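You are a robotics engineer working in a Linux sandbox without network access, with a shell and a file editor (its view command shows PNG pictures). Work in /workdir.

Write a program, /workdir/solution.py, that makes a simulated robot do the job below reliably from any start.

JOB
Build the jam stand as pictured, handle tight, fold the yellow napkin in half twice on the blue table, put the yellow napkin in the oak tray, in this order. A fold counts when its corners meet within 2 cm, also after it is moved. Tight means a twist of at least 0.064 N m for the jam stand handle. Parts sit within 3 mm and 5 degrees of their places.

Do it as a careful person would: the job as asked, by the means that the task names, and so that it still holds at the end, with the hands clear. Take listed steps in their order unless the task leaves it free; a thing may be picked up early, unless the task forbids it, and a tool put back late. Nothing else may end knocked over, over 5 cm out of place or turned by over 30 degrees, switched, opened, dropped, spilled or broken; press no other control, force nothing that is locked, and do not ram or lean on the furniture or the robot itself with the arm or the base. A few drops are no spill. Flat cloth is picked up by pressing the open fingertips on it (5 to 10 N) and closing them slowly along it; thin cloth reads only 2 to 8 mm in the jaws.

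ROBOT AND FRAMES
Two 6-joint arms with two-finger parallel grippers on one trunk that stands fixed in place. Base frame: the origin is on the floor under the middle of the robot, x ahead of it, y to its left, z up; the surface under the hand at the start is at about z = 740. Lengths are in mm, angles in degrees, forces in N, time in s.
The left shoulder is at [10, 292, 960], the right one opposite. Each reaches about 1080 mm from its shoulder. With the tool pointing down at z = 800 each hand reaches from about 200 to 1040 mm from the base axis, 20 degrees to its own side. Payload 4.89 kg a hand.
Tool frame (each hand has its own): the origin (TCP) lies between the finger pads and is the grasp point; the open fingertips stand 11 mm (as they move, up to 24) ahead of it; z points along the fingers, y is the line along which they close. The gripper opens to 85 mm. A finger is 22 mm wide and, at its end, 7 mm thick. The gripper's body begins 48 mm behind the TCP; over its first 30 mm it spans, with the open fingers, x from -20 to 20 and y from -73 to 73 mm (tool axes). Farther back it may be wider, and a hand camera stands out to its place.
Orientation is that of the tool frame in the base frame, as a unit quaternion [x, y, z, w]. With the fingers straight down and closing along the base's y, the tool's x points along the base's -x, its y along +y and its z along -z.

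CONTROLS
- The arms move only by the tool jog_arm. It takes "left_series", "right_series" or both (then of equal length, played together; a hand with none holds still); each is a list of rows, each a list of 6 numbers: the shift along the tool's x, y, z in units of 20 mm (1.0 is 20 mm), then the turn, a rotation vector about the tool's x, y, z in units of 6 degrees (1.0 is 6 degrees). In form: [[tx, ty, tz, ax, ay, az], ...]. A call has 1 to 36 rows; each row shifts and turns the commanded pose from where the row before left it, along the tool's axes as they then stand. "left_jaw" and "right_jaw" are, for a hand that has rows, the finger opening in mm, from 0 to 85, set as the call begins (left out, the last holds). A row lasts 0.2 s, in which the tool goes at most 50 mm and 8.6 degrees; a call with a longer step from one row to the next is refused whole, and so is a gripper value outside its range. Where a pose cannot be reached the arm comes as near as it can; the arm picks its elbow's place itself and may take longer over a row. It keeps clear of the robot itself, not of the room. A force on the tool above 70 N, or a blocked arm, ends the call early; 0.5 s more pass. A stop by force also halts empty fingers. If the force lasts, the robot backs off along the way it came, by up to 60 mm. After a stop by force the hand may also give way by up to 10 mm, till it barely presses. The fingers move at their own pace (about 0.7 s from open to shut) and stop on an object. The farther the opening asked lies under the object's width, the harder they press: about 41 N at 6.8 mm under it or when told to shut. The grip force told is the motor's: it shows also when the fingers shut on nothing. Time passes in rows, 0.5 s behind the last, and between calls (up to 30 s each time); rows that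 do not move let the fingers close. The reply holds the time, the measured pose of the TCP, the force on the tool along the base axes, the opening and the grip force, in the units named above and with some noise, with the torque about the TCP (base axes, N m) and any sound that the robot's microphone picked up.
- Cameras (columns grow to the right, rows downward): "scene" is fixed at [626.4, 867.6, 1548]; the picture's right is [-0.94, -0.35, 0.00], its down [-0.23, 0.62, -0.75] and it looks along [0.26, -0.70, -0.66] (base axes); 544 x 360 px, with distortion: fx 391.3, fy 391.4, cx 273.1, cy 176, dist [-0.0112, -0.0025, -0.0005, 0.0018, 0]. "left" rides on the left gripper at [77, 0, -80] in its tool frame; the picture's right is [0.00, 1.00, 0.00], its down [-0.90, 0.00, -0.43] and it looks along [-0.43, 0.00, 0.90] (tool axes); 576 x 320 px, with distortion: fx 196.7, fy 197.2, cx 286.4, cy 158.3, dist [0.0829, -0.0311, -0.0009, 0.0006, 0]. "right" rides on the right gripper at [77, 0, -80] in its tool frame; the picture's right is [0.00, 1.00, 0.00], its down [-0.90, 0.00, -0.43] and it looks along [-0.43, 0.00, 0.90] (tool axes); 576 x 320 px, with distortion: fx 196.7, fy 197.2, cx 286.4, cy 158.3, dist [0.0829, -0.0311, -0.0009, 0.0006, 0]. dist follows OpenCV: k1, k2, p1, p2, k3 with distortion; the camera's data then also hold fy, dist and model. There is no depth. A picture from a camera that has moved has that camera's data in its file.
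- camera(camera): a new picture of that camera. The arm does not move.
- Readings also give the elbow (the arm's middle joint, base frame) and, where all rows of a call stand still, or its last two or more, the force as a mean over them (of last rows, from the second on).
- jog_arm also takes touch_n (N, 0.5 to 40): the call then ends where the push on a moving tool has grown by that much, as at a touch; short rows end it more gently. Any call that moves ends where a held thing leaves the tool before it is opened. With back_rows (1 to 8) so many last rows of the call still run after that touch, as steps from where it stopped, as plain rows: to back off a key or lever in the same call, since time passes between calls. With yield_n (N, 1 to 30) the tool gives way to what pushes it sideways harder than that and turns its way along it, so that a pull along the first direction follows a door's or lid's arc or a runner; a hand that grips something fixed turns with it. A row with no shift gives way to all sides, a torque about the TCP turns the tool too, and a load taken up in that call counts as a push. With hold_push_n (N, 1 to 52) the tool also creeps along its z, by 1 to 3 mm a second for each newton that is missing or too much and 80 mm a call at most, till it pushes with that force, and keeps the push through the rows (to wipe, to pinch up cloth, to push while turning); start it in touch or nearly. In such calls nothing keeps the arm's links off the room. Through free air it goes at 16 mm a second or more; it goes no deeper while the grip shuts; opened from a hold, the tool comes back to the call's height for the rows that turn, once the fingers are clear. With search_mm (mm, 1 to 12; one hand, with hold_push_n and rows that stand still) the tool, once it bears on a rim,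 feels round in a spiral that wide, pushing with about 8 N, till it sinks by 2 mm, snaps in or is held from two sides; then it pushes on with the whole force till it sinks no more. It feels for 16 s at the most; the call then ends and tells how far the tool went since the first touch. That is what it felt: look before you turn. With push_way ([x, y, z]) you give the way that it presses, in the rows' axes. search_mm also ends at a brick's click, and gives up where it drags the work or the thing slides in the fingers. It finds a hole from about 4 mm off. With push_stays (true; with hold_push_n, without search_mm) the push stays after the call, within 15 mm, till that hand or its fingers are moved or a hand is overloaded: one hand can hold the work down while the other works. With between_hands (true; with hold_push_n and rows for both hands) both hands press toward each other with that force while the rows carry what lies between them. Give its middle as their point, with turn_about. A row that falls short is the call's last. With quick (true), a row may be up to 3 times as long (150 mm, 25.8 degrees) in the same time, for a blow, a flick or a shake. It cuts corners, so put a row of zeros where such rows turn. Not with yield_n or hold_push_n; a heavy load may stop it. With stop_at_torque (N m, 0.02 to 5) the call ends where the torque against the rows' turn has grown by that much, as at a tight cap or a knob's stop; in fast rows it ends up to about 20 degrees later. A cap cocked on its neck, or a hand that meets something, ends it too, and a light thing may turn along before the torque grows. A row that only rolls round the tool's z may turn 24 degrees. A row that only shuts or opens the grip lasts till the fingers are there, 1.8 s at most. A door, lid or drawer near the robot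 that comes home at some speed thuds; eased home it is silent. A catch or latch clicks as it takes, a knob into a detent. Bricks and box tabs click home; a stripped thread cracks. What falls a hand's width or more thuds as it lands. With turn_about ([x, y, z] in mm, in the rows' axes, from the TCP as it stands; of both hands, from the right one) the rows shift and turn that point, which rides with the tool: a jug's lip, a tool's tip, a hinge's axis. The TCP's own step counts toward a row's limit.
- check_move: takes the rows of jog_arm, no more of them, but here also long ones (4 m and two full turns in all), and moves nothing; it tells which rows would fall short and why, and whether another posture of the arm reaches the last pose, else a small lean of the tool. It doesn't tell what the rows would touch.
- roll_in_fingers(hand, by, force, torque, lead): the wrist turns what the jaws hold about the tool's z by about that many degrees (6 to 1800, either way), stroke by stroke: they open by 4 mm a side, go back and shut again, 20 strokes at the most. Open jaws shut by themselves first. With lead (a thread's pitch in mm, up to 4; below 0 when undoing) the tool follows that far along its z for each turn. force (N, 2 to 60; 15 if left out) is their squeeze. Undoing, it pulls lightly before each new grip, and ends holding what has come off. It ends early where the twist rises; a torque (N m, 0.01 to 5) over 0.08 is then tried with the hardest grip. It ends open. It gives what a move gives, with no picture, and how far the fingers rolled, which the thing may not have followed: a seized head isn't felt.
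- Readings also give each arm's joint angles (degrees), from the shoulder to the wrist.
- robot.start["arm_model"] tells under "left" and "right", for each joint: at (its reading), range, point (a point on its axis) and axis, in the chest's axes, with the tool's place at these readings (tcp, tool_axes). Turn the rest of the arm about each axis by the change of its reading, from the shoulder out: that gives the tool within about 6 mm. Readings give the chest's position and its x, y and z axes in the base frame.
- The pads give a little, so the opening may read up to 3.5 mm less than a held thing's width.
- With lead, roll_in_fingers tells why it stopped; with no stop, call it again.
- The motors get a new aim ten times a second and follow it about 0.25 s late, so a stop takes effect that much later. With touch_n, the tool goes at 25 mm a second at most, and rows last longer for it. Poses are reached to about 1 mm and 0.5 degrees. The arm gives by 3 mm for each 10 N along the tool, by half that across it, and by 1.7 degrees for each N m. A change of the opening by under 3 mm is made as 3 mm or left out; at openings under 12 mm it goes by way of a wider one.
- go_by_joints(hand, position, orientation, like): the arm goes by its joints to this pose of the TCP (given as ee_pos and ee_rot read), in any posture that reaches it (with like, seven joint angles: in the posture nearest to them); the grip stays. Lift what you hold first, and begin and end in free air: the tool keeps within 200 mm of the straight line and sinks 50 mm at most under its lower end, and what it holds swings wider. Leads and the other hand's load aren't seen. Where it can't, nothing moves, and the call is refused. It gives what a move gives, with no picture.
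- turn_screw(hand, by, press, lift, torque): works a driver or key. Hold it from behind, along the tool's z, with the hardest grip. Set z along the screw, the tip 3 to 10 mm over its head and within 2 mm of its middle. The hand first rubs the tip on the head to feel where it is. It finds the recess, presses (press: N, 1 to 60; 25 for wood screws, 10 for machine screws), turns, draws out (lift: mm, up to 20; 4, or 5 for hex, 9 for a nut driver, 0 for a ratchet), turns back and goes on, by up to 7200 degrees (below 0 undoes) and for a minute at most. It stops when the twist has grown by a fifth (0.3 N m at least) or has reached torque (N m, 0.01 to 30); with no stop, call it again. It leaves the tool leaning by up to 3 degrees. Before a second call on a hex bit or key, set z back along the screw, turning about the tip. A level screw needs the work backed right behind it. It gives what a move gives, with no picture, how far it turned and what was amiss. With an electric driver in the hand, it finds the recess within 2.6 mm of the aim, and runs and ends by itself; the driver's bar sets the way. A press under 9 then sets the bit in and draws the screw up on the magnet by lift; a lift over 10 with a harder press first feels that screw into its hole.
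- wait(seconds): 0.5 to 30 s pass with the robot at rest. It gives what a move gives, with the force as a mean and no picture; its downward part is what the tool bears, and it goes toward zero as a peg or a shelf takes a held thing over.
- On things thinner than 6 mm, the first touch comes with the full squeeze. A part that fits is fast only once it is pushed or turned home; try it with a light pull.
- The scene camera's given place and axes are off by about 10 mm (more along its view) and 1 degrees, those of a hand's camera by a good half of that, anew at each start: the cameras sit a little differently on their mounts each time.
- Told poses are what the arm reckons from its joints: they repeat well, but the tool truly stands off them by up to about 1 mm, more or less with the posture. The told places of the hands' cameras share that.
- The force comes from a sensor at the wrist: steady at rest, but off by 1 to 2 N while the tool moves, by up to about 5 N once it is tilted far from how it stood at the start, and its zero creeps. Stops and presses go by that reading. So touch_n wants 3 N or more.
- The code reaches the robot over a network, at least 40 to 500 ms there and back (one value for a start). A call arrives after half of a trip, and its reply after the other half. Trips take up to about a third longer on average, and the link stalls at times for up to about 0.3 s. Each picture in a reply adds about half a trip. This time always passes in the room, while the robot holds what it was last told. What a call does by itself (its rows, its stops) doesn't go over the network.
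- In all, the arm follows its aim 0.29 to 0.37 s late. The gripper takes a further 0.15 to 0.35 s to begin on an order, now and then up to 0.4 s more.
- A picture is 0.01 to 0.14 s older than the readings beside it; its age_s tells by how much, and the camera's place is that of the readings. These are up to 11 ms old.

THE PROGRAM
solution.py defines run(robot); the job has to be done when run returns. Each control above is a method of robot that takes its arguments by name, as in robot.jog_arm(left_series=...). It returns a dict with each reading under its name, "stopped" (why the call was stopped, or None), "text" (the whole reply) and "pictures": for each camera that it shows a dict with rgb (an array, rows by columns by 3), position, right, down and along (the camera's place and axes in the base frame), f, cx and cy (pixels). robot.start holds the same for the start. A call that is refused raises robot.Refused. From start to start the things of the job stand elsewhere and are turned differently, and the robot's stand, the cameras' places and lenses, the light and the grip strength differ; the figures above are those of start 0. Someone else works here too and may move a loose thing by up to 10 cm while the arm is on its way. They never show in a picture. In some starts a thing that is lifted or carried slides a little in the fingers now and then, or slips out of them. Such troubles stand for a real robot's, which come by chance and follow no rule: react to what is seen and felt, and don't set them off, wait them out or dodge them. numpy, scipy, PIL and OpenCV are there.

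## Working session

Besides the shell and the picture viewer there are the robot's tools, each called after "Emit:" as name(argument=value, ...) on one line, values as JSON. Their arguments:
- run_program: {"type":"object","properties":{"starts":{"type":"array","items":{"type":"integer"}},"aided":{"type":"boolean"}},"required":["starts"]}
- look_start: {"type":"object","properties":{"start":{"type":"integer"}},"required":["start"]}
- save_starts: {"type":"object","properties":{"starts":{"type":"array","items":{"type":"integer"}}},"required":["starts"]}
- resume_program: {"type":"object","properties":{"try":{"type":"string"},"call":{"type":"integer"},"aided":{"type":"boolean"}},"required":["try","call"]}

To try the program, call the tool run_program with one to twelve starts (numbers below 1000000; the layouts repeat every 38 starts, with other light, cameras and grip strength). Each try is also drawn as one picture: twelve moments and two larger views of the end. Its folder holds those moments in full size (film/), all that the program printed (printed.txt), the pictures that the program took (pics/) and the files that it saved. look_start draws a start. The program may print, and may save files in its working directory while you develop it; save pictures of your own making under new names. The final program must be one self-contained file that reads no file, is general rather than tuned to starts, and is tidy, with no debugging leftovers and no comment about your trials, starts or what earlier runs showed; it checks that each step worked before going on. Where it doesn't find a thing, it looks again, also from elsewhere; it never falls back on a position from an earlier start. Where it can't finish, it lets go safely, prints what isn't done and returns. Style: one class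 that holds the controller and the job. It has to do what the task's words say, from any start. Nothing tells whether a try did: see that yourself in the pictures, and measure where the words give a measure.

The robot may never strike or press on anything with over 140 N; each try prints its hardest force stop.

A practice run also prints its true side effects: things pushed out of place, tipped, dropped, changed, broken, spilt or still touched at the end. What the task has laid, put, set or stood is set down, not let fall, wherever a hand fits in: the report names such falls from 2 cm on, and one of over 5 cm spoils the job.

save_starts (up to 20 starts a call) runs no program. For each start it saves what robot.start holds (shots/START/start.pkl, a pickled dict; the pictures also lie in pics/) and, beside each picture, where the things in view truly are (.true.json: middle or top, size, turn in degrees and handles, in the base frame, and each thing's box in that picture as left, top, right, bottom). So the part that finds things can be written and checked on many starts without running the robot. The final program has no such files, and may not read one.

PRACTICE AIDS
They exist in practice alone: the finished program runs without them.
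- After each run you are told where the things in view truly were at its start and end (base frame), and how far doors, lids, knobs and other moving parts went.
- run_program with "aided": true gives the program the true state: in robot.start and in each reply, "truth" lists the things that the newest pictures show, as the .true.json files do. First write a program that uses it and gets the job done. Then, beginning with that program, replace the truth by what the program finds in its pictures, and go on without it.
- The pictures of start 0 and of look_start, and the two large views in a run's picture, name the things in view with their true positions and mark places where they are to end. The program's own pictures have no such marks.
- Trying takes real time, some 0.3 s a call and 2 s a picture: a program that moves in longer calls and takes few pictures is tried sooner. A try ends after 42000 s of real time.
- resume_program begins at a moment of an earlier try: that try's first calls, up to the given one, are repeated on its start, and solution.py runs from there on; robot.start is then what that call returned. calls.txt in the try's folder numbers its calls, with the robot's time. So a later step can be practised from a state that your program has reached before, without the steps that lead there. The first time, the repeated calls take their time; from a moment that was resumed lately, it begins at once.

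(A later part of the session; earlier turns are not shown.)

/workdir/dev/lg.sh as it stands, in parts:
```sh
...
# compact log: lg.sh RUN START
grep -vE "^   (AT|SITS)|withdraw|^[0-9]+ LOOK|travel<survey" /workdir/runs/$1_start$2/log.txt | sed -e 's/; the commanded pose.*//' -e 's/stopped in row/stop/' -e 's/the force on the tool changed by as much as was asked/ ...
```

Emit:
run_program(starts=[2017,2024,2025,2026,2027,2028,2029,2030,2031,2032,2033,2022], aided=true)

```text
start 2017: the program ran to its end; ended at 541 s after 209 calls; force stops 0; side effects: none; picture: runs/037_start2017/film.png
truly, at the start (base frame, mm): jam stand base middle [684.0, -273.0, 755.0], turned -89.0 degrees; marmalade pot middle [793.0, -251.0, 770.0], turned -86.0 degrees; jam pot lid middle [913.0, -189.0, 754.0], turned -73.0 degrees; raspberry jam pot middle [804.0, -328.0, 770.0], turned -84.0 degrees; jam pot lid middle [835.0, -411.0, 754.0], turned -102.0 degrees; jam spoon middle [703.0, -433.0, 804.0], turned -91.0 degrees; jam spoon middle [755.0, -433.0, 804.0], turned -91.0 degrees; jam stand handle middle [1019.0, -276.0, 751.0], turned 164.0 degrees; yellow napkin middle [835.0, 25.0, 741.0], its own corners [[637.0, 177.0, 741.0], [679.0, -172.0, 741.0], [1034.0, -129.0, 741.0], [991.0, 221.0, 741.0]], 99% lying open; blue table top [960.0, 20.0, 740.0], turned -90.0 degrees; napkin tray top [939.0, 374.0, 745.0], turned -91.0 degrees; spoon block middle [729.0, -433.0, 751.0], turned -91.0 degrees
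truly, at the end (base frame, mm): jam stand base middle [683.0, -273.0, 755.0], turned -89.0 degrees; marmalade pot middle [793.0, -251.0, 770.0], turned -86.0 degrees; jam pot lid middle [913.0, -189.0, 754.0], turned -73.0 degrees; raspberry jam pot middle [804.0, -328.0, 770.0], turned -84.0 degrees; jam pot lid middle [835.0, -411.0, 754.0], turned -102.0 degrees; jam spoon middle [715.0, -273.0, 804.0], turned -89.0 degrees; jam spoon middle [651.0, -273.0, 804.0], turned -85.0 degrees; jam stand handle middle [683.0, -273.0, 820.0], turned -26.0 degrees; yellow napkin middle [937.0, 384.0, 750.0], its own corners [[1026.0, 469.0, 746.0], [1019.0, 468.0, 747.0], [1020.0, 467.0, 749.0], [1027.0, 468.0, 746.0]], 23% lying open; blue table top [960.0, 20.0, 740.0], turned -90.0 degrees; napkin tray top [939.0, 374.0, 745.0], turned -91.0 degrees; spoon block middle [729.0, -433.0, 751.0], turned -91.0 degrees
The jam stand is built, and the napkin lies folded in the tray.

start 2024: the program ran to its end; ended at 603 s after 219 calls; force stops 0; side effects: none; picture: runs/037_start2024/film.png
truly, at the start (base frame, mm): jam stand base middle [682.0, -292.0, 755.0], turned -88.0 degrees; marmalade pot middle [782.0, -214.0, 770.0], turned -79.0 degrees; jam pot lid middle [950.0, -184.0, 754.0], turned -116.0 degrees; raspberry jam pot middle [799.0, -340.0, 770.0], turned -79.0 degrees; jam pot lid middle [893.0, -285.0, 754.0], turned -55.0 degrees; jam spoon middle [725.0, -443.0, 804.0], turned -94.0 degrees; jam spoon middle [777.0, -446.0, 804.0], turned -94.0 degrees; jam stand handle middle [980.0, -304.0, 751.0], turned 172.0 degrees; yellow napkin middle [835.0, 25.0, 741.0], its own corners [[637.0, 177.0, 741.0], [679.0, -172.0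, 741.0], [1034.0, -129.0, 741.0], [991.0, 221.0, 741.0]], 99% lying open; blue table top [960.0, 20.0, 740.0], turned -90.0 degrees; napkin tray top [856.0, 398.0, 745.0], turned -106.0 degrees; spoon block middle [751.0, -445.0, 751.0], turned -94.0 degrees
truly, at the end (base frame, mm): jam stand base middle [682.0, -292.0, 755.0], turned -88.0 degrees; marmalade pot middle [782.0, -214.0, 770.0], turned -79.0 degrees; jam pot lid middle [950.0, -184.0, 754.0], turned -116.0 degrees; raspberry jam pot middle [799.0, -340.0, 770.0], turned -79.0 degrees; jam pot lid middle [893.0, -285.0, 754.0], turned -55.0 degrees; jam spoon middle [714.0, -291.0, 804.0], turned 90.0 degrees; jam spoon middle [650.0, -293.0, 804.0], turned -88.0 degrees; jam stand handle middle [682.0, -292.0, 820.0], turned -22.0 degrees; yellow napkin middle [851.0, 411.0, 748.0], its own corners [[952.0, 470.0, 747.0], [964.0, 461.0, 746.0], [961.0, 463.0, 747.0], [953.0, 470.0, 746.0]], 26% lying open; blue table top [960.0, 20.0, 740.0], turned -90.0 degrees; napkin tray top [856.0, 398.0, 745.0], turned -106.0 degrees; spoon block middle [751.0, -445.0, 751.0], turned -94.0 degrees; oak tray middle [856.0, 398.0, 757.0], turned -106.0 degrees
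The jam stand is built, and the napkin lies folded in the tray.

start 2025: the program ran to its end; ended at 536 s after 211 calls; force stops 0; side effects: none; picture: runs/037_start2025/film.png
truly, at the start (base frame, mm): jam stand base middle [690.0, -272.0, 755.0], turned -93.0 degrees; marmalade pot middle [802.0, -249.0, 770.0], turned -91.0 degrees; jam pot lid middle [879.0, -261.0, 754.0], turned -98.0 degrees; raspberry jam pot middle [794.0, -324.0, 770.0], turned -94.0 degrees; jam pot lid middle [919.0, -349.0, 754.0], turned -99.0 degrees; jam spoon middle [717.0, -423.0, 804.0], turned -80.0 degrees; jam spoon middle [768.0, -414.0, 804.0], turned -80.0 degrees; jam stand handle middle [952.0, -220.0, 751.0], turned -175.0 degrees; yellow napkin middle [835.0, 25.0, 741.0], its own corners [[637.0, 177.0, 741.0], [679.0, -172.0, 741.0], [1034.0, -129.0, 741.0], [991.0, 221.0, 741.0]], 99% lying open; blue table top [960.0, 20.0, 740.0], turned -90.0 degrees; napkin tray top [847.0, 379.0, 745.0], turned -83.0 degrees; spoon block middle [743.0, -419.0, 751.0], turned -80.0 degrees
truly, at the end (base frame, mm): jam stand base middle [690.0, -272.0, 755.0], turned -94.0 degrees; marmalade pot middle [802.0, -249.0, 770.0], turned -91.0 degrees; jam pot lid middle [879.0, -261.0, 754.0], turned -98.0 degrees; raspberry jam pot middle [794.0, -324.0, 770.0], turned -94.0 degrees; jam pot lid middle [919.0, -349.0, 754.0], turned -99.0 degrees; jam spoon middle [722.0, -274.0, 804.0], turned -94.0 degrees; jam spoon middle [658.0, -270.0, 804.0], turned 87.0 degrees; jam stand handle middle [690.0, -272.0, 820.0], turned -25.0 degrees; yellow napkin middle [838.0, 391.0, 747.0], its own corners [[922.0, 480.0, 746.0], [916.0, 479.0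, 747.0], [915.0, 479.0, 748.0], [920.0, 482.0, 746.0]], 26% lying open; blue table top [960.0, 20.0, 740.0], turned -90.0 degrees; napkin tray top [847.0, 379.0, 745.0], turned -83.0 degrees; spoon block middle [743.0, -419.0, 751.0], turned -80.0 degrees; oak tray middle [847.0, 379.0, 757.0], turned -83.0 degrees
The jam stand is built, and the napkin lies folded in the tray.

start 2026: the program ran to its end; ended at 563 s after 215 calls; force stops 0; side effects: none; picture: runs/037_start2026/film.png
truly, at the start (base frame, mm): jam stand base middle [687.0, -274.0, 755.0], turned -83.0 degrees; marmalade pot middle [873.0, -192.0, 770.0], turned -100.0 degrees; jam pot lid middle [903.0, -271.0, 754.0], turned -91.0 degrees; raspberry jam pot middle [807.0, -308.0, 770.0], turned -94.0 degrees; jam pot lid middle [969.0, -360.0, 754.0], turned -81.0 degrees; jam spoon middle [740.0, -436.0, 804.0], turned -104.0 degrees; jam spoon middle [790.0, -449.0, 804.0], turned -104.0 degrees; jam stand handle middle [1005.0, -213.0, 751.0], turned -174.0 degrees; yellow napkin middle [835.0, 25.0, 741.0], its own corners [[637.0, 177.0, 741.0], [679.0, -172.0, 741.0], [1034.0, -129.0, 741.0], [991.0, 221.0, 741.0]], 99% lying open; blue table top [960.0, 20.0, 740.0], turned -90.0 degrees; napkin tray top [804.0, 416.0, 745.0], turned -78.0 degrees; oak tray middle [804.0, 416.0, 757.0], turned -78.0 degrees; spoon block middle [765.0, -443.0, 751.0], turned -104.0 degrees
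truly, at the end (base frame, mm): jam stand base middle [687.0, -274.0, 755.0], turned -84.0 degrees; marmalade pot middle [873.0, -192.0, 770.0], turned -100.0 degrees; jam pot lid middle [903.0, -271.0, 754.0], turned -91.0 degrees; raspberry jam pot middle [807.0, -308.0, 770.0], turned -94.0 degrees; jam pot lid middle [969.0, -360.0, 754.0], turned -81.0 degrees; jam spoon middle [718.0, -270.0, 804.0], turned -84.0 degrees; jam spoon middle [655.0, -277.0, 804.0], turned 97.0 degrees; jam stand handle middle [687.0, -274.0, 820.0], turned -37.0 degrees; yellow napkin middle [796.0, 423.0, 747.0], its own corners [[869.0, 523.0, 746.0], [860.0, 523.0, 748.0], [858.0, 523.0, 749.0], [867.0, 524.0, 746.0]], 26% lying open; blue table top [960.0, 20.0, 740.0], turned -90.0 degrees; napkin tray top [804.0, 416.0, 745.0], turned -78.0 degrees; spoon block middle [765.0, -443.0, 751.0], turned -104.0 degrees; oak tray middle [804.0, 416.0, 757.0], turned -78.0 degrees
The jam stand is built, and the napkin lies folded in the tray.

start 2027: the program ran to its end; ended at 577 s after 219 calls; force stops 0; side effects: none; picture: runs/037_start2027/film.png
truly, at the start (base frame, mm): jam stand base middle [686.0, -325.0, 755.0], turned -95.0 degrees; marmalade pot middle [821.0, -199.0, 770.0], turned -99.0 degrees; jam pot lid middle [911.0, -228.0, 754.0], turned -121.0 degrees; raspberry jam pot middle [796.0, -297.0, 770.0], turned -98.0 degrees; jam pot lid middle [928.0, -340.0, 754.0], turned -80.0 degrees; jam spoon middle [806.0, -471.0, 804.0], turned -80.0 degrees; jam spoon middle [857.0, -462.0, 804.0], turned -80.0 degrees; jam stand handle middle [1024.0, -253.0, 751.0], turned 174.0 degrees; yellow napkin middle [835.0, 25.0, 741.0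], its own corners [[637.0, 177.0, 741.0], [679.0, -172.0, 741.0], [1034.0, -129.0, 741.0], [991.0, 221.0, 741.0]], 99% lying open; blue table top [960.0, 20.0, 740.0], turned -90.0 degrees; napkin tray top [826.0, 414.0, 745.0], turned -84.0 degrees; spoon block middle [832.0, -467.0, 751.0], turned -80.0 degrees
truly, at the end (base frame, mm): jam stand base middle [685.0, -325.0, 755.0], turned -95.0 degrees; marmalade pot middle [821.0, -199.0, 770.0], turned -99.0 degrees; jam pot lid middle [911.0, -228.0, 754.0], turned -121.0 degrees; raspberry jam pot middle [796.0, -297.0, 770.0], turned -98.0 degrees; jam pot lid middle [928.0, -340.0, 754.0], turned -80.0 degrees; jam spoon middle [716.0, -328.0, 804.0], turned -95.0 degrees; jam spoon middle [653.0, -322.0, 804.0], turned -95.0 degrees; jam stand handle middle [685.0, -325.0, 820.0], turned -35.0 degrees; yellow napkin middle [819.0, 423.0, 747.0], its own corners [[898.0, 517.0, 746.0], [898.0, 508.0, 747.0], [897.0, 509.0, 748.0], [897.0, 518.0, 746.0]], 26% lying open; blue table top [960.0, 20.0, 740.0], turned -90.0 degrees; napkin tray top [826.0, 414.0, 745.0], turned -84.0 degrees; oak tray middle [826.0, 414.0, 757.0], turned -84.0 degrees; spoon block middle [832.0, -467.0, 751.0], turned -80.0 degrees
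The jam stand is built, and the napkin lies folded in the tray.

start 2028: the program ran to its end; ended at 536 s after 200 calls; force stops 0; side effects: none; picture: runs/037_start2028/film.png
truly, at the start (base frame, mm): jam stand base middle [679.0, -344.0, 755.0], turned -82.0 degrees; marmalade pot middle [793.0, -217.0, 770.0], turned -98.0 degrees; jam pot lid middle [948.0, -251.0, 754.0], turned -58.0 degrees; raspberry jam pot middle [788.0, -316.0, 770.0], turned -92.0 degrees; jam pot lid middle [950.0, -341.0, 754.0], turned -105.0 degrees; jam spoon middle [873.0, -445.0, 804.0], turned -107.0 degrees; jam spoon middle [922.0, -460.0, 804.0], turned -107.0 degrees; jam stand handle middle [1070.0, -228.0, 751.0], turned -163.0 degrees; yellow napkin middle [835.0, 25.0, 741.0], its own corners [[637.0, 177.0, 741.0], [679.0, -172.0, 741.0], [1034.0, -129.0, 741.0], [991.0, 221.0, 741.0]], 99% lying open; blue table top [960.0, 20.0, 740.0], turned -90.0 degrees; napkin tray top [941.0, 431.0, 745.0], turned -82.0 degrees
truly, at the end (base frame, mm): jam stand base middle [678.0, -345.0, 755.0], turned -82.0 degrees; marmalade pot middle [793.0, -217.0, 770.0], turned -98.0 degrees; jam pot lid middle [948.0, -251.0, 754.0], turned -58.0 degrees; raspberry jam pot middle [788.0, -316.0, 770.0], turned -92.0 degrees; jam pot lid middle [950.0, -341.0, 754.0], turned -105.0 degrees; jam spoon middle [710.0, -341.0, 804.0], turned -82.0 degrees; jam spoon middle [646.0, -349.0, 804.0], turned -82.0 degrees; jam stand handle middle [678.0, -345.0, 820.0], turned -118.0 degrees; yellow napkin middle [669.0, 119.0, 744.0], its own corners [[581.0, 197.0, 738.0], [580.0, 200.0, 738.0], [579.0, 202.0, 741.0], [580.0, 194.0, 737.0]], 25%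 lying open; blue table top [960.0, 20.0, 740.0], turned -90.0 degrees; napkin tray top [941.0, 431.0, 745.0], turned -82.0 degrees; spoon block middle [897.0, -453.0, 751.0], turned -107.0 degrees
Not done: the second fold, laying the napkin in the tray (the left hand did not get to its aim).

start 2029: the program ran to its end; ended at 531 s after 213 calls; force stops 0; side effects: none; picture: runs/037_start2029/film.png
truly, at the start (base frame, mm): jam stand base middle [682.0, -312.0, 755.0], turned -96.0 degrees; marmalade pot middle [802.0, -239.0, 770.0], turned -105.0 degrees; jam pot lid middle [896.0, -269.0, 754.0], turned -99.0 degrees; raspberry jam pot middle [788.0, -327.0, 770.0], turned -90.0 degrees; jam pot lid middle [889.0, -356.0, 754.0], turned -68.0 degrees; jam spoon middle [740.0, -459.0, 804.0], turned -78.0 degrees; jam spoon middle [791.0, -448.0, 804.0], turned -78.0 degrees; jam stand handle middle [1001.0, -247.0, 751.0], turned -144.0 degrees; yellow napkin middle [835.0, 25.0, 741.0], its own corners [[637.0, 177.0, 741.0], [679.0, -172.0, 741.0], [1034.0, -129.0, 741.0], [991.0, 221.0, 741.0]], 99% lying open; blue table top [960.0, 20.0, 740.0], turned -90.0 degrees; napkin tray top [900.0, 374.0, 745.0], turned -95.0 degrees; spoon block middle [766.0, -453.0, 751.0], turned -78.0 degrees
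truly, at the end (base frame, mm): jam stand base middle [682.0, -312.0, 755.0], turned -96.0 degrees; marmalade pot middle [802.0, -239.0, 770.0], turned -105.0 degrees; jam pot lid middle [896.0, -269.0, 754.0], turned -99.0 degrees; raspberry jam pot middle [788.0, -327.0, 770.0], turned -90.0 degrees; jam pot lid middle [889.0, -356.0, 754.0], turned -68.0 degrees; jam spoon middle [714.0, -315.0, 804.0], turned 84.0 degrees; jam spoon middle [650.0, -308.0, 804.0], turned 84.0 degrees; jam stand handle middle [682.0, -312.0, 820.0], turned -37.0 degrees; yellow napkin middle [896.0, 386.0, 748.0], its own corners [[991.0, 462.0, 747.0], [985.0, 463.0, 748.0], [986.0, 462.0, 748.0], [991.0, 463.0, 746.0]], 26% lying open; blue table top [960.0, 20.0, 740.0], turned -90.0 degrees; napkin tray top [900.0, 374.0, 745.0], turned -95.0 degrees; spoon block middle [766.0, -453.0, 751.0], turned -78.0 degrees; oak tray middle [900.0, 374.0, 757.0], turned -95.0 degrees
The jam stand is built, and the napkin lies folded in the tray.

start 2030: the program ran to its end; ended at 514 s after 209 calls; force stops 0; side effects: none; picture: runs/037_start2030/film.png
truly, at the start (base frame, mm): jam stand base middle [683.0, -274.0, 755.0], turned -93.0 degrees; marmalade pot middle [786.0, -234.0, 770.0], turned -109.0 degrees; jam pot lid middle [916.0, -218.0, 754.0], turned -70.0 degrees; raspberry jam pot middle [796.0, -322.0, 770.0], turned -83.0 degrees; jam pot lid middle [918.0, -398.0, 754.0], turned -77.0 degrees; jam spoon middle [718.0, -450.0, 804.0], turned -75.0 degrees; jam spoon middle [769.0, -437.0, 804.0], turned -75.0 degrees; jam stand handle middle [1022.0, -272.0, 751.0], turned -165.0 degrees; yellow napkin middle [835.0, 25.0, 741.0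], its own corners [[637.0, 177.0, 741.0], [679.0, -172.0, 741.0], [1034.0, -129.0, 741.0], [991.0, 221.0, 741.0]], 99% lying open; blue table top [960.0, 20.0, 740.0], turned -90.0 degrees; napkin tray top [818.0, 412.0, 745.0], turned -97.0 degrees; spoon block middle [743.0, -443.0, 751.0], turned -75.0 degrees
truly, at the end (base frame, mm): jam stand base middle [683.0, -274.0, 755.0], turned -93.0 degrees; marmalade pot middle [786.0, -234.0, 770.0], turned -109.0 degrees; jam pot lid middle [916.0, -218.0, 754.0], turned -70.0 degrees; raspberry jam pot middle [796.0, -322.0, 770.0], turned -83.0 degrees; jam pot lid middle [918.0, -398.0, 754.0], turned -77.0 degrees; jam spoon middle [714.0, -276.0, 804.0], turned -93.0 degrees; jam spoon middle [650.0, -273.0, 804.0], turned -94.0 degrees; jam stand handle middle [683.0, -274.0, 820.0], turned -39.0 degrees; yellow napkin middle [817.0, 417.0, 747.0], its own corners [[917.0, 490.0, 746.0], [911.0, 490.0, 747.0], [911.0, 490.0, 748.0], [916.0, 491.0, 746.0]], 26% lying open; blue table top [960.0, 20.0, 740.0], turned -90.0 degrees; napkin tray top [818.0, 412.0, 745.0], turned -97.0 degrees; spoon block middle [743.0, -443.0, 751.0], turned -75.0 degrees; oak tray middle [818.0, 412.0, 757.0], turned -97.0 degrees
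The jam stand is built, and the napkin lies folded in the tray.

start 2031: the program ran to its end; ended at 579 s after 211 calls; force stops 0; side effects: none; picture: runs/037_start2031/film.png
truly, at the start (base frame, mm): jam stand base middle [681.0, -295.0, 755.0], turned -83.0 degrees; marmalade pot middle [801.0, -239.0, 770.0], turned -105.0 degrees; jam pot lid middle [886.0, -245.0, 754.0], turned -109.0 degrees; raspberry jam pot middle [789.0, -332.0, 770.0], turned -89.0 degrees; jam pot lid middle [891.0, -327.0, 754.0], turned -93.0 degrees; jam spoon middle [742.0, -435.0, 804.0], turned -99.0 degrees; jam spoon middle [794.0, -443.0, 804.0], turned -99.0 degrees; jam stand handle middle [1007.0, -294.0, 751.0], turned 160.0 degrees; yellow napkin middle [835.0, 25.0, 741.0], its own corners [[637.0, 177.0, 741.0], [679.0, -172.0, 741.0], [1034.0, -129.0, 741.0], [991.0, 221.0, 741.0]], 99% lying open; blue table top [960.0, 20.0, 740.0], turned -90.0 degrees; napkin tray top [917.0, 377.0, 745.0], turned -81.0 degrees; spoon block middle [768.0, -439.0, 751.0], turned -99.0 degrees
truly, at the end (base frame, mm): jam stand base middle [681.0, -294.0, 755.0], turned -83.0 degrees; marmalade pot middle [801.0, -239.0, 770.0], turned -105.0 degrees; jam pot lid middle [886.0, -245.0, 754.0], turned -109.0 degrees; raspberry jam pot middle [789.0, -332.0, 770.0], turned -89.0 degrees; jam pot lid middle [891.0, -327.0, 754.0], turned -93.0 degrees; jam spoon middle [712.0, -290.0, 804.0], turned 97.0 degrees; jam spoon middle [649.0, -298.0, 804.0], turned 97.0 degrees; jam stand handle middle [681.0, -294.0, 820.0], turned -27.0 degrees; yellow napkin middle [916.0, 387.0, 749.0], its own corners [[986.0, 489.0, 746.0], [978.0, 487.0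, 747.0], [975.0, 486.0, 749.0], [984.0, 492.0, 746.0]], 25% lying open; blue table top [960.0, 20.0, 740.0], turned -90.0 degrees; napkin tray top [917.0, 377.0, 745.0], turned -81.0 degrees; spoon block middle [768.0, -439.0, 751.0], turned -99.0 degrees; oak tray middle [917.0, 377.0, 757.0], turned -81.0 degrees
The jam stand is built, and the napkin lies folded in the tray.

start 2032: the program ran to its end; ended at 526 s after 213 calls; force stops 0; side effects: none; picture: runs/037_start2032/film.png
truly, at the start (base frame, mm): jam stand base middle [676.0, -293.0, 755.0], turned -97.0 degrees; marmalade pot middle [790.0, -244.0, 770.0], turned -105.0 degrees; jam pot lid middle [883.0, -211.0, 754.0], turned -63.0 degrees; raspberry jam pot middle [783.0, -337.0, 770.0], turned -78.0 degrees; jam pot lid middle [874.0, -348.0, 754.0], turned -112.0 degrees; jam spoon middle [866.0, -447.0, 804.0], turned -115.0 degrees; jam spoon middle [914.0, -469.0, 804.0], turned -115.0 degrees; jam stand handle middle [1001.0, -264.0, 751.0], turned -170.0 degrees; yellow napkin middle [835.0, 25.0, 741.0], its own corners [[637.0, 177.0, 741.0], [679.0, -172.0, 741.0], [1034.0, -129.0, 741.0], [991.0, 221.0, 741.0]], 99% lying open; blue table top [960.0, 20.0, 740.0], turned -90.0 degrees; napkin tray top [861.0, 430.0, 745.0], turned -93.0 degrees
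truly, at the end (base frame, mm): jam stand base middle [675.0, -293.0, 755.0], turned -97.0 degrees; marmalade pot middle [790.0, -244.0, 770.0], turned -105.0 degrees; jam pot lid middle [883.0, -211.0, 754.0], turned -63.0 degrees; raspberry jam pot middle [783.0, -337.0, 770.0], turned -78.0 degrees; jam pot lid middle [874.0, -348.0, 754.0], turned -112.0 degrees; jam spoon middle [707.0, -298.0, 804.0], turned -98.0 degrees; jam spoon middle [643.0, -290.0, 804.0], turned -98.0 degrees; jam stand handle middle [675.0, -293.0, 820.0], turned -41.0 degrees; yellow napkin middle [853.0, 442.0, 748.0], its own corners [[945.0, 521.0, 746.0], [944.0, 519.0, 747.0], [945.0, 519.0, 748.0], [944.0, 522.0, 746.0]], 26% lying open; blue table top [960.0, 20.0, 740.0], turned -90.0 degrees; napkin tray top [861.0, 430.0, 745.0], turned -93.0 degrees; oak tray middle [861.0, 430.0, 757.0], turned -93.0 degrees; spoon block middle [890.0, -458.0, 751.0], turned -115.0 degrees
The jam stand is built, and the napkin lies folded in the tray.

start 2033: the program ran to its end; ended at 655 s after 271 calls; force stops 0; side effects: none; picture: runs/037_start2033/film.png
truly, at the start (base frame, mm): jam stand base middle [685.0, -310.0, 755.0], turned -93.0 degrees; marmalade pot middle [808.0, -201.0, 770.0], turned -82.0 degrees; jam pot lid middle [899.0, -193.0, 754.0], turned -97.0 degrees; raspberry jam pot middle [792.0, -282.0, 770.0], turned -101.0 degrees; jam pot lid middle [896.0, -359.0, 754.0], turned -92.0 degrees; jam spoon middle [768.0, -445.0, 804.0], turned -90.0 degrees; jam spoon middle [820.0, -445.0, 804.0], turned -90.0 degrees; jam stand handle middle [1000.0, -255.0, 751.0], turned -169.0 degrees; yellow napkin middle [835.0, 25.0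, 741.0], its own corners [[637.0, 177.0, 741.0], [679.0, -172.0, 741.0], [1034.0, -129.0, 741.0], [991.0, 221.0, 741.0]], 99% lying open; blue table top [960.0, 20.0, 740.0], turned -90.0 degrees; napkin tray top [800.0, 400.0, 745.0], turned -114.0 degrees; spoon block middle [794.0, -445.0, 751.0], turned -90.0 degrees
truly, at the end (base frame, mm): jam stand base middle [686.0, -309.0, 755.0], turned -93.0 degrees; marmalade pot middle [808.0, -201.0, 770.0], turned -82.0 degrees; jam pot lid middle [899.0, -193.0, 754.0], turned -97.0 degrees; raspberry jam pot middle [792.0, -282.0, 770.0], turned -101.0 degrees; jam pot lid middle [896.0, -359.0, 754.0], turned -92.0 degrees; jam spoon middle [717.0, -310.0, 804.0], turned 87.0 degrees; jam spoon middle [654.0, -308.0, 804.0], turned -92.0 degrees; jam stand handle middle [686.0, -309.0, 820.0], turned -32.0 degrees; yellow napkin middle [804.0, 417.0, 747.0], its own corners [[921.0, 454.0, 747.0], [917.0, 444.0, 748.0], [915.0, 445.0, 748.0], [922.0, 454.0, 746.0]], 26% lying open; blue table top [960.0, 20.0, 740.0], turned -90.0 degrees; napkin tray top [800.0, 400.0, 745.0], turned -114.0 degrees; oak tray middle [800.0, 400.0, 757.0], turned -114.0 degrees; spoon block middle [794.0, -445.0, 751.0], turned -90.0 degrees
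The jam stand is built, and the napkin lies folded in the tray.

start 2022: the program ran to its end; ended at 528 s after 162 calls; force stops 0; side effects: none; picture: runs/037_start2022/film.png
truly, at the start (base frame, mm): jam stand base middle [673.0, -339.0, 755.0], turned -94.0 degrees; marmalade pot middle [803.0, -200.0, 770.0], turned -80.0 degrees; jam pot lid middle [854.0, -296.0, 754.0], turned -84.0 degrees; raspberry jam pot middle [774.0, -337.0, 770.0], turned -84.0 degrees; jam pot lid middle [942.0, -409.0, 754.0], turned -97.0 degrees; jam spoon middle [779.0, -446.0, 804.0], turned -89.0 degrees; jam spoon middle [831.0, -445.0, 804.0], turned -89.0 degrees; jam stand handle middle [963.0, -209.0, 751.0], turned 178.0 degrees; yellow napkin middle [835.0, 25.0, 741.0], its own corners [[637.0, 177.0, 741.0], [679.0, -172.0, 741.0], [1034.0, -129.0, 741.0], [991.0, 221.0, 741.0]], 99% lying open; blue table top [960.0, 20.0, 740.0], turned -90.0 degrees; napkin tray top [955.0, 385.0, 745.0], turned -91.0 degrees; spoon block middle [805.0, -446.0, 751.0], turned -89.0 degrees
truly, at the end (base frame, mm): jam stand base middle [674.0, -338.0, 755.0], turned -94.0 degrees; marmalade pot middle [803.0, -200.0, 770.0], turned -80.0 degrees; jam pot lid middle [854.0, -296.0, 754.0], turned -84.0 degrees; raspberry jam pot middle [765.0, -327.0, 768.0], turned 14.0 degrees; jam pot lid middle [942.0, -409.0, 754.0], turned -97.0 degrees; jam spoon middle [729.0, -378.0, 746.0], turned -179.0 degrees; jam spoon middle [705.0, -340.0, 804.0], turned -85.0 degrees; jam stand handle middle [674.0, -338.0, 820.0], turned -26.0 degrees; yellow napkin middle [835.0, 25.0, 741.0], its own corners [[637.0, 177.0, 741.0], [679.0, -172.0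, 741.0], [1034.0, -129.0, 741.0], [991.0, 221.0, 741.0]], 99% lying open; blue table top [960.0, 20.0, 740.0], turned -90.0 degrees; napkin tray top [955.0, 385.0, 745.0], turned -91.0 degrees; spoon block middle [805.0, -446.0, 751.0], turned -88.0 degrees
Not done: building the jam stand, the first fold, the second fold, laying the napkin in the tray (not found: spoon).
```

```bash
cd /workdir
for s in 2017 2024 2025 2026 2027 2028 2029 2030 2031 2032 2033 2022; do echo "== $s $(grep VAR runs/037_start$s/log.txt)"; grep -E "INJECT|STANCE base|HITCH" runs/037_start$s/log.txt | sed -e 's/ off \[[^]]*\] yaw/ y/g' -e 's/z \[[^]]*\]//g' -e 's/tilt None//g' -e 's/   STANCE base//' -e 's/, 0, 6)/)/' | tr -s ' ' | cut -c1-70 | paste -sd'|' ; done
```

```text
== 2017 VAR 1
 (32) 0.0 y -0.3 tilt 0 y -0.3 tilt 0|INJECT (32) -72| (32) -72.1 y 72.6 tilt 0 y -0.4 tilt 0| (32) 0.0 y -0.4 tilt 0 y -0.4 tilt 0|INJECT (32) -58| (32) -55.8 y 58.6 tilt 0 y -0.4 tilt 0| (32) 0.0 y -0.4 tilt 0 y -0.4 tilt 0| (-32) -0.0 y -0.3 tilt 0 y -0.3 tilt 0|INJECT (-32) 42| (-32) 39.0 y -42.3 tilt 0 y -0.3 tilt 0| (-32) -0.0 y -0.3 tilt 0 y -0.3 tilt 0|INJECT (-32) 36| (-32) 31.4 y -36.3 tilt 0 y -0.3 tilt 0| (-32) 0.0 y -4.3 tilt 0 y -0.3 tilt 0
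== 2024 VAR 1
 (32) 0.0 y -0.2 tilt 0 y -0.2 tilt 0|INJECT (32) 90| (32) -88.3 y 89.7 tilt 0 y -0.3 tilt 0| (32) 0.0 y -0.4 tilt 0 y -0.4 tilt 0|INJECT (32) -36| (32) -33.8 y 35.7 tilt 0 y -0.3 tilt 0| (32) -0.0 y 1.6 tilt 0 y -0.4 tilt 0| (-32) -0.0 y -0.3 tilt 0 y -0.3 tilt 0|INJECT (-32) 58| (-32) 53.5 y -57.3 tilt 1 y -0.3 tilt 0| (-32) -0.0 y -0.2 tilt 0 y -0.2 tilt 0|INJECT (-32) 72| (-32) 69.0 y -72.2 tilt 0 y -0.2 tilt 0| (-32) -0.0 y -0.2 tilt 0 y -0.2 tilt 0
== 2025 VAR 0
 (32) -0.0 y 0.4 tilt 0 y 0.4 tilt 0|INJECT (32) -48| (32) -48.1 y 48.4 tilt 1 y 0.4 tilt 0| (32) 0.0 y 0.3 tilt 0 y 0.3 tilt 0|INJECT (32) -72| (32) -72.6 y 72.3 tilt 0 y 0.3 tilt 0| (32) -0.0 y 0.3 tilt 0 y 0.3 tilt 0| (-32) -0.0 y -0.6 tilt 0 y 0.4 tilt 0|INJECT (-32) -90| (-32) 89.3 y -89.6 tilt 0 y 0.4 tilt 0| (-32) -0.0 y -0.6 tilt 0 y 0.4 tilt 0|INJECT (-32) -36| (-32) -35.0 y 36.5 tilt 1 y 0.5 tilt 0| (-32) 0.0 y -0.5 tilt 0 y 0.5 tilt 0
== 2026 VAR 1
 (32) -0.0 y -0.4 tilt 0 y -0.4 tilt 0|INJECT (32) -58| (32) -57.7 y 59.6 tilt 0 y -0.4 tilt 0| (32) -0.0 y 0.6 tilt 0 y -0.4 tilt 0|INJECT (32) -58| (32) -57.7 y 58.6 tilt 0 y -0.4 tilt 0| (32) -0.0 y 0.6 tilt 1 y -0.4 tilt 0| (-32) -0.0 y -0.4 tilt 0 y -0.4 tilt 0|INJECT (-32) -90| (-32) 89.7 y 89.5 tilt 0 y -0.5 tilt 0| (-32) 0.0 y -0.5 tilt 1 y -0.5 tilt 0|INJECT (-32) -36| (-32) -35.4 y 36.5 tilt 1 y -0.5 tilt 0| (-32) 0.0 y -0.7 tilt 0 y 0.3 tilt 0
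== 2027 VAR 0
 (32) -0.0 y -0.4 tilt 0 y -0.4 tilt 0|INJECT (32) -42| (32) -41.0 y 42.6 tilt 0 y -0.4 tilt 0| (32) 0.0 y -0.3 tilt 1 y -0.3 tilt 0|INJECT (32) -72| (32) -71.6 y 71.6 tilt 0 y -0.4 tilt 0| (32) 0.0 y -0.4 tilt 0 y -0.4 tilt 0| (-32) -5.7 y 7.7 tilt 1 y -0.3 tilt 0| (-32) -0.0 y 0.7 tilt 0 y -0.3 tilt 0|INJECT (-32) 58| (-32) 56.3 y -58.2 tilt 1 y -0.2 tilt 0| (-32) -0.0 y -0.2 tilt 0 y -0.2 tilt 0|INJECT (-32) 48| (-32) 46.0 y -48.2 tilt 0 y -0.2 tilt 0| (-32) -0.0 y -0.2 tilt 0 y -0.2 tilt 0
== 2028 VAR 0
 (32) -0.0 y -0.5 tilt 0 y -0.5 tilt 0|INJECT (32) -36| (32) -34.7 y 36.5 tilt 1 y -0.5 tilt 0| (32) -0.0 y 0.4 tilt 0 y -0.6 tilt 0|INJECT (32) 72| (32) 72.6 y -72.6 tilt 1 y -0.6 tilt 0| (32) 0.0 y -0.5 tilt 0 y -0.5 tilt 0| (-32) -0.0 y -0.4 tilt 0 y -0.4 tilt 0|INJECT (-32) 36| (-32) 31.7 y -36.3 tilt 0 y -0.3 tilt 0| (-32) 0.0 y -4.3 tilt 0 y -0.3 tilt 0|INJECT (-32) 90| (-32) 89.6 y -89.3 tilt 0 y -0.3 tilt 0| (-32) 0.0 y -0.2 tilt 0 y -0.2 tilt 0|HITCH Hitch('the left hand did not get to its aim')
== 2029 VAR 0
 (32) -0.0 y 0.1 tilt 0 y 0.1 tilt 0|INJECT (32) -72| (32) -71.6 y 72.1 tilt 0 y 0.1 tilt 0| (32) -0.0 y 0.1 tilt 0 y 0.1 tilt 0|INJECT (32) 90| (32) -89.2 y -89.9 tilt 0 y 0.1 tilt 0| (32) -0.0 y 0.1 tilt 0 y 0.1 tilt 0| (-32) -0.0 y 0.2 tilt 0 y 0.2 tilt 0|INJECT (-32) -90| (-32) 88.4 y -89.8 tilt 0 y 0.2 tilt 0| (-32) -0.0 y 0.2 tilt 0 y 0.2 tilt 0|INJECT (-32) 42| (-32) 41.4 y -41.8 tilt 0 y 0.2 tilt 0| (-32) -0.0 y 0.2 tilt 0 y 0.2 tilt 0
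== 2030 VAR 0
 (32) -0.0 y -0.3 tilt 0 y -0.3 tilt 0|INJECT (32) 36| (32) 35.6 y -36.4 tilt 1 y -0.4 tilt 0| (32) -0.0 y 0.6 tilt 1 y -0.4 tilt 0|INJECT (32) 58| (32) 57.8 y -58.4 tilt 0 y -0.4 tilt 0| (32) -0.0 y 0.5 tilt 1 y -0.5 tilt 0| (-32) -0.0 y -0.3 tilt 0 y -0.3 tilt 0|INJECT (-32) 58| (-32) 56.0 y -58.2 tilt 0 y -0.2 tilt 0| (-32) -0.0 y 0.0 tilt 0 y 0.0 tilt 0|INJECT (-32) 58| (-32) 53.5 y -58.0 tilt 0 y 0.0 tilt 0| (-32) -0.0 y 1.1 tilt 0 y 0.1 tilt 0
== 2031 VAR 1
 (32) 0.0 y -0.7 tilt 0 y 0.3 tilt 0|INJECT (32) 90| (32) -89.8 y -89.8 tilt 0 y 0.2 tilt 0| (32) -0.0 y -0.9 tilt 0 y 0.1 tilt 0|INJECT (32) 72| (32) 70.4 y -71.8 tilt 0 y 0.2 tilt 0| (32) -0.0 y 0.2 tilt 0 y -0.8 tilt 0| (-32) -0.0 y 0.3 tilt 0 y -0.7 tilt 0|INJECT (-32) -90| (-32) 89.0 y 89.2 tilt 0 y 0.2 tilt 0| (-32) -0.0 y 0.1 tilt 0 y 0.1 tilt 0|INJECT (-32) 36| (-32) 38.0 y -38.9 tilt 1 y 0.1 tilt 0| (-32) -0.0 y 0.1 tilt 0 y 0.1 tilt 0
== 2032 VAR 1
 (32) 0.0 y -0.6 tilt 0 y -0.6 tilt 0|INJECT (32) 90| (32) 89.5 y 89.4 tilt 0 y -0.6 tilt 0| (32) -0.0 y 0.3 tilt 0 y 0.3 tilt 0|INJECT (32) -58| (32) -57.2 y 58.2 tilt 0 y -0.8 tilt 0| (32) -0.0 y 0.1 tilt 1 y -0.9 tilt 0| (-32) -0.0 y 0.3 tilt 0 y -0.7 tilt 0|INJECT (-32) 48| (-32) 44.6 y -48.6 tilt 0 y -0.6 tilt 0| (-32) -0.0 y 0.5 tilt 0 y -0.5 tilt 0|INJECT (-32) 42| (-32) 38.1 y -42.5 tilt 1 y -0.5 tilt 0| (-32) -0.0 y 0.6 tilt 0 y -0.4 tilt 0
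== 2033 VAR 1
 (32) -0.0 y 0.0 tilt 0 y 0.0 tilt 0|INJECT (32) -72| (32) 0.0 y 71.9 tilt 0 y -0.1 tilt 0|INJECT (32) -72| (32) 0.0 y 72.0 tilt 0 y -0.0 tilt 0| (-32) -0.0 y 0.2 tilt 0 y 0.2 tilt 0|INJECT (-32) -48| (-32) -26.4 y 48.3 tilt 0 y 0.3 tilt 0|HITCH Hitch('stopped in row 2 (right hand): the held thing left the to| (32) 0.0 y 72.1 tilt 0 y 0.1 tilt 0|INJECT (32) 72| (32) 70.6 y -72.0 tilt 1 y 0.0 tilt 0| (32) 0.0 y -0.0 tilt 1 y -0.0 tilt 0|INJECT (32) 72| (32) 71.2 y -72.0 tilt 0 y 0.0 tilt 0| (32) -0.0 y -0.0 tilt 0 y -0.0 tilt 0| (-32) 0.0 y 88.2 tilt 0 y 0.2 tilt 0|INJECT (-32) -36| (-32) -32.5 y 36.3 tilt 0 y 0.3 tilt 0| (-32) -4.8 y 3.3 tilt 0 y 0.3 tilt 0| (-32) -0.0 y -1.6 tilt 0 y 0.4 tilt 0|INJECT (-32) -42| (-32) -29.3 y 42.4 tilt 0 y 0.4 tilt 0| (-32) -12.2 y 14.4 tilt 0 y 0.4 tilt 0| (-32) -4.0 y 2.3 tilt 0 y 0.3 tilt 0| (-32) -0.0 y -0.7 tilt 0 y 0.3 tilt 0
== 2022 VAR 1
HITCH Hitch('stopped in row 4 (right hand): the held thing left the to|HITCH Hitch('the fingers did not get round the spoon')|HITCH Hitch('not found: spoon')|HITCH Hitch('not found: spoon')|HITCH Hitch('not found: spoon')|HITCH Hitch('not found: spoon')|HITCH Hitch('not found: spoon')
```

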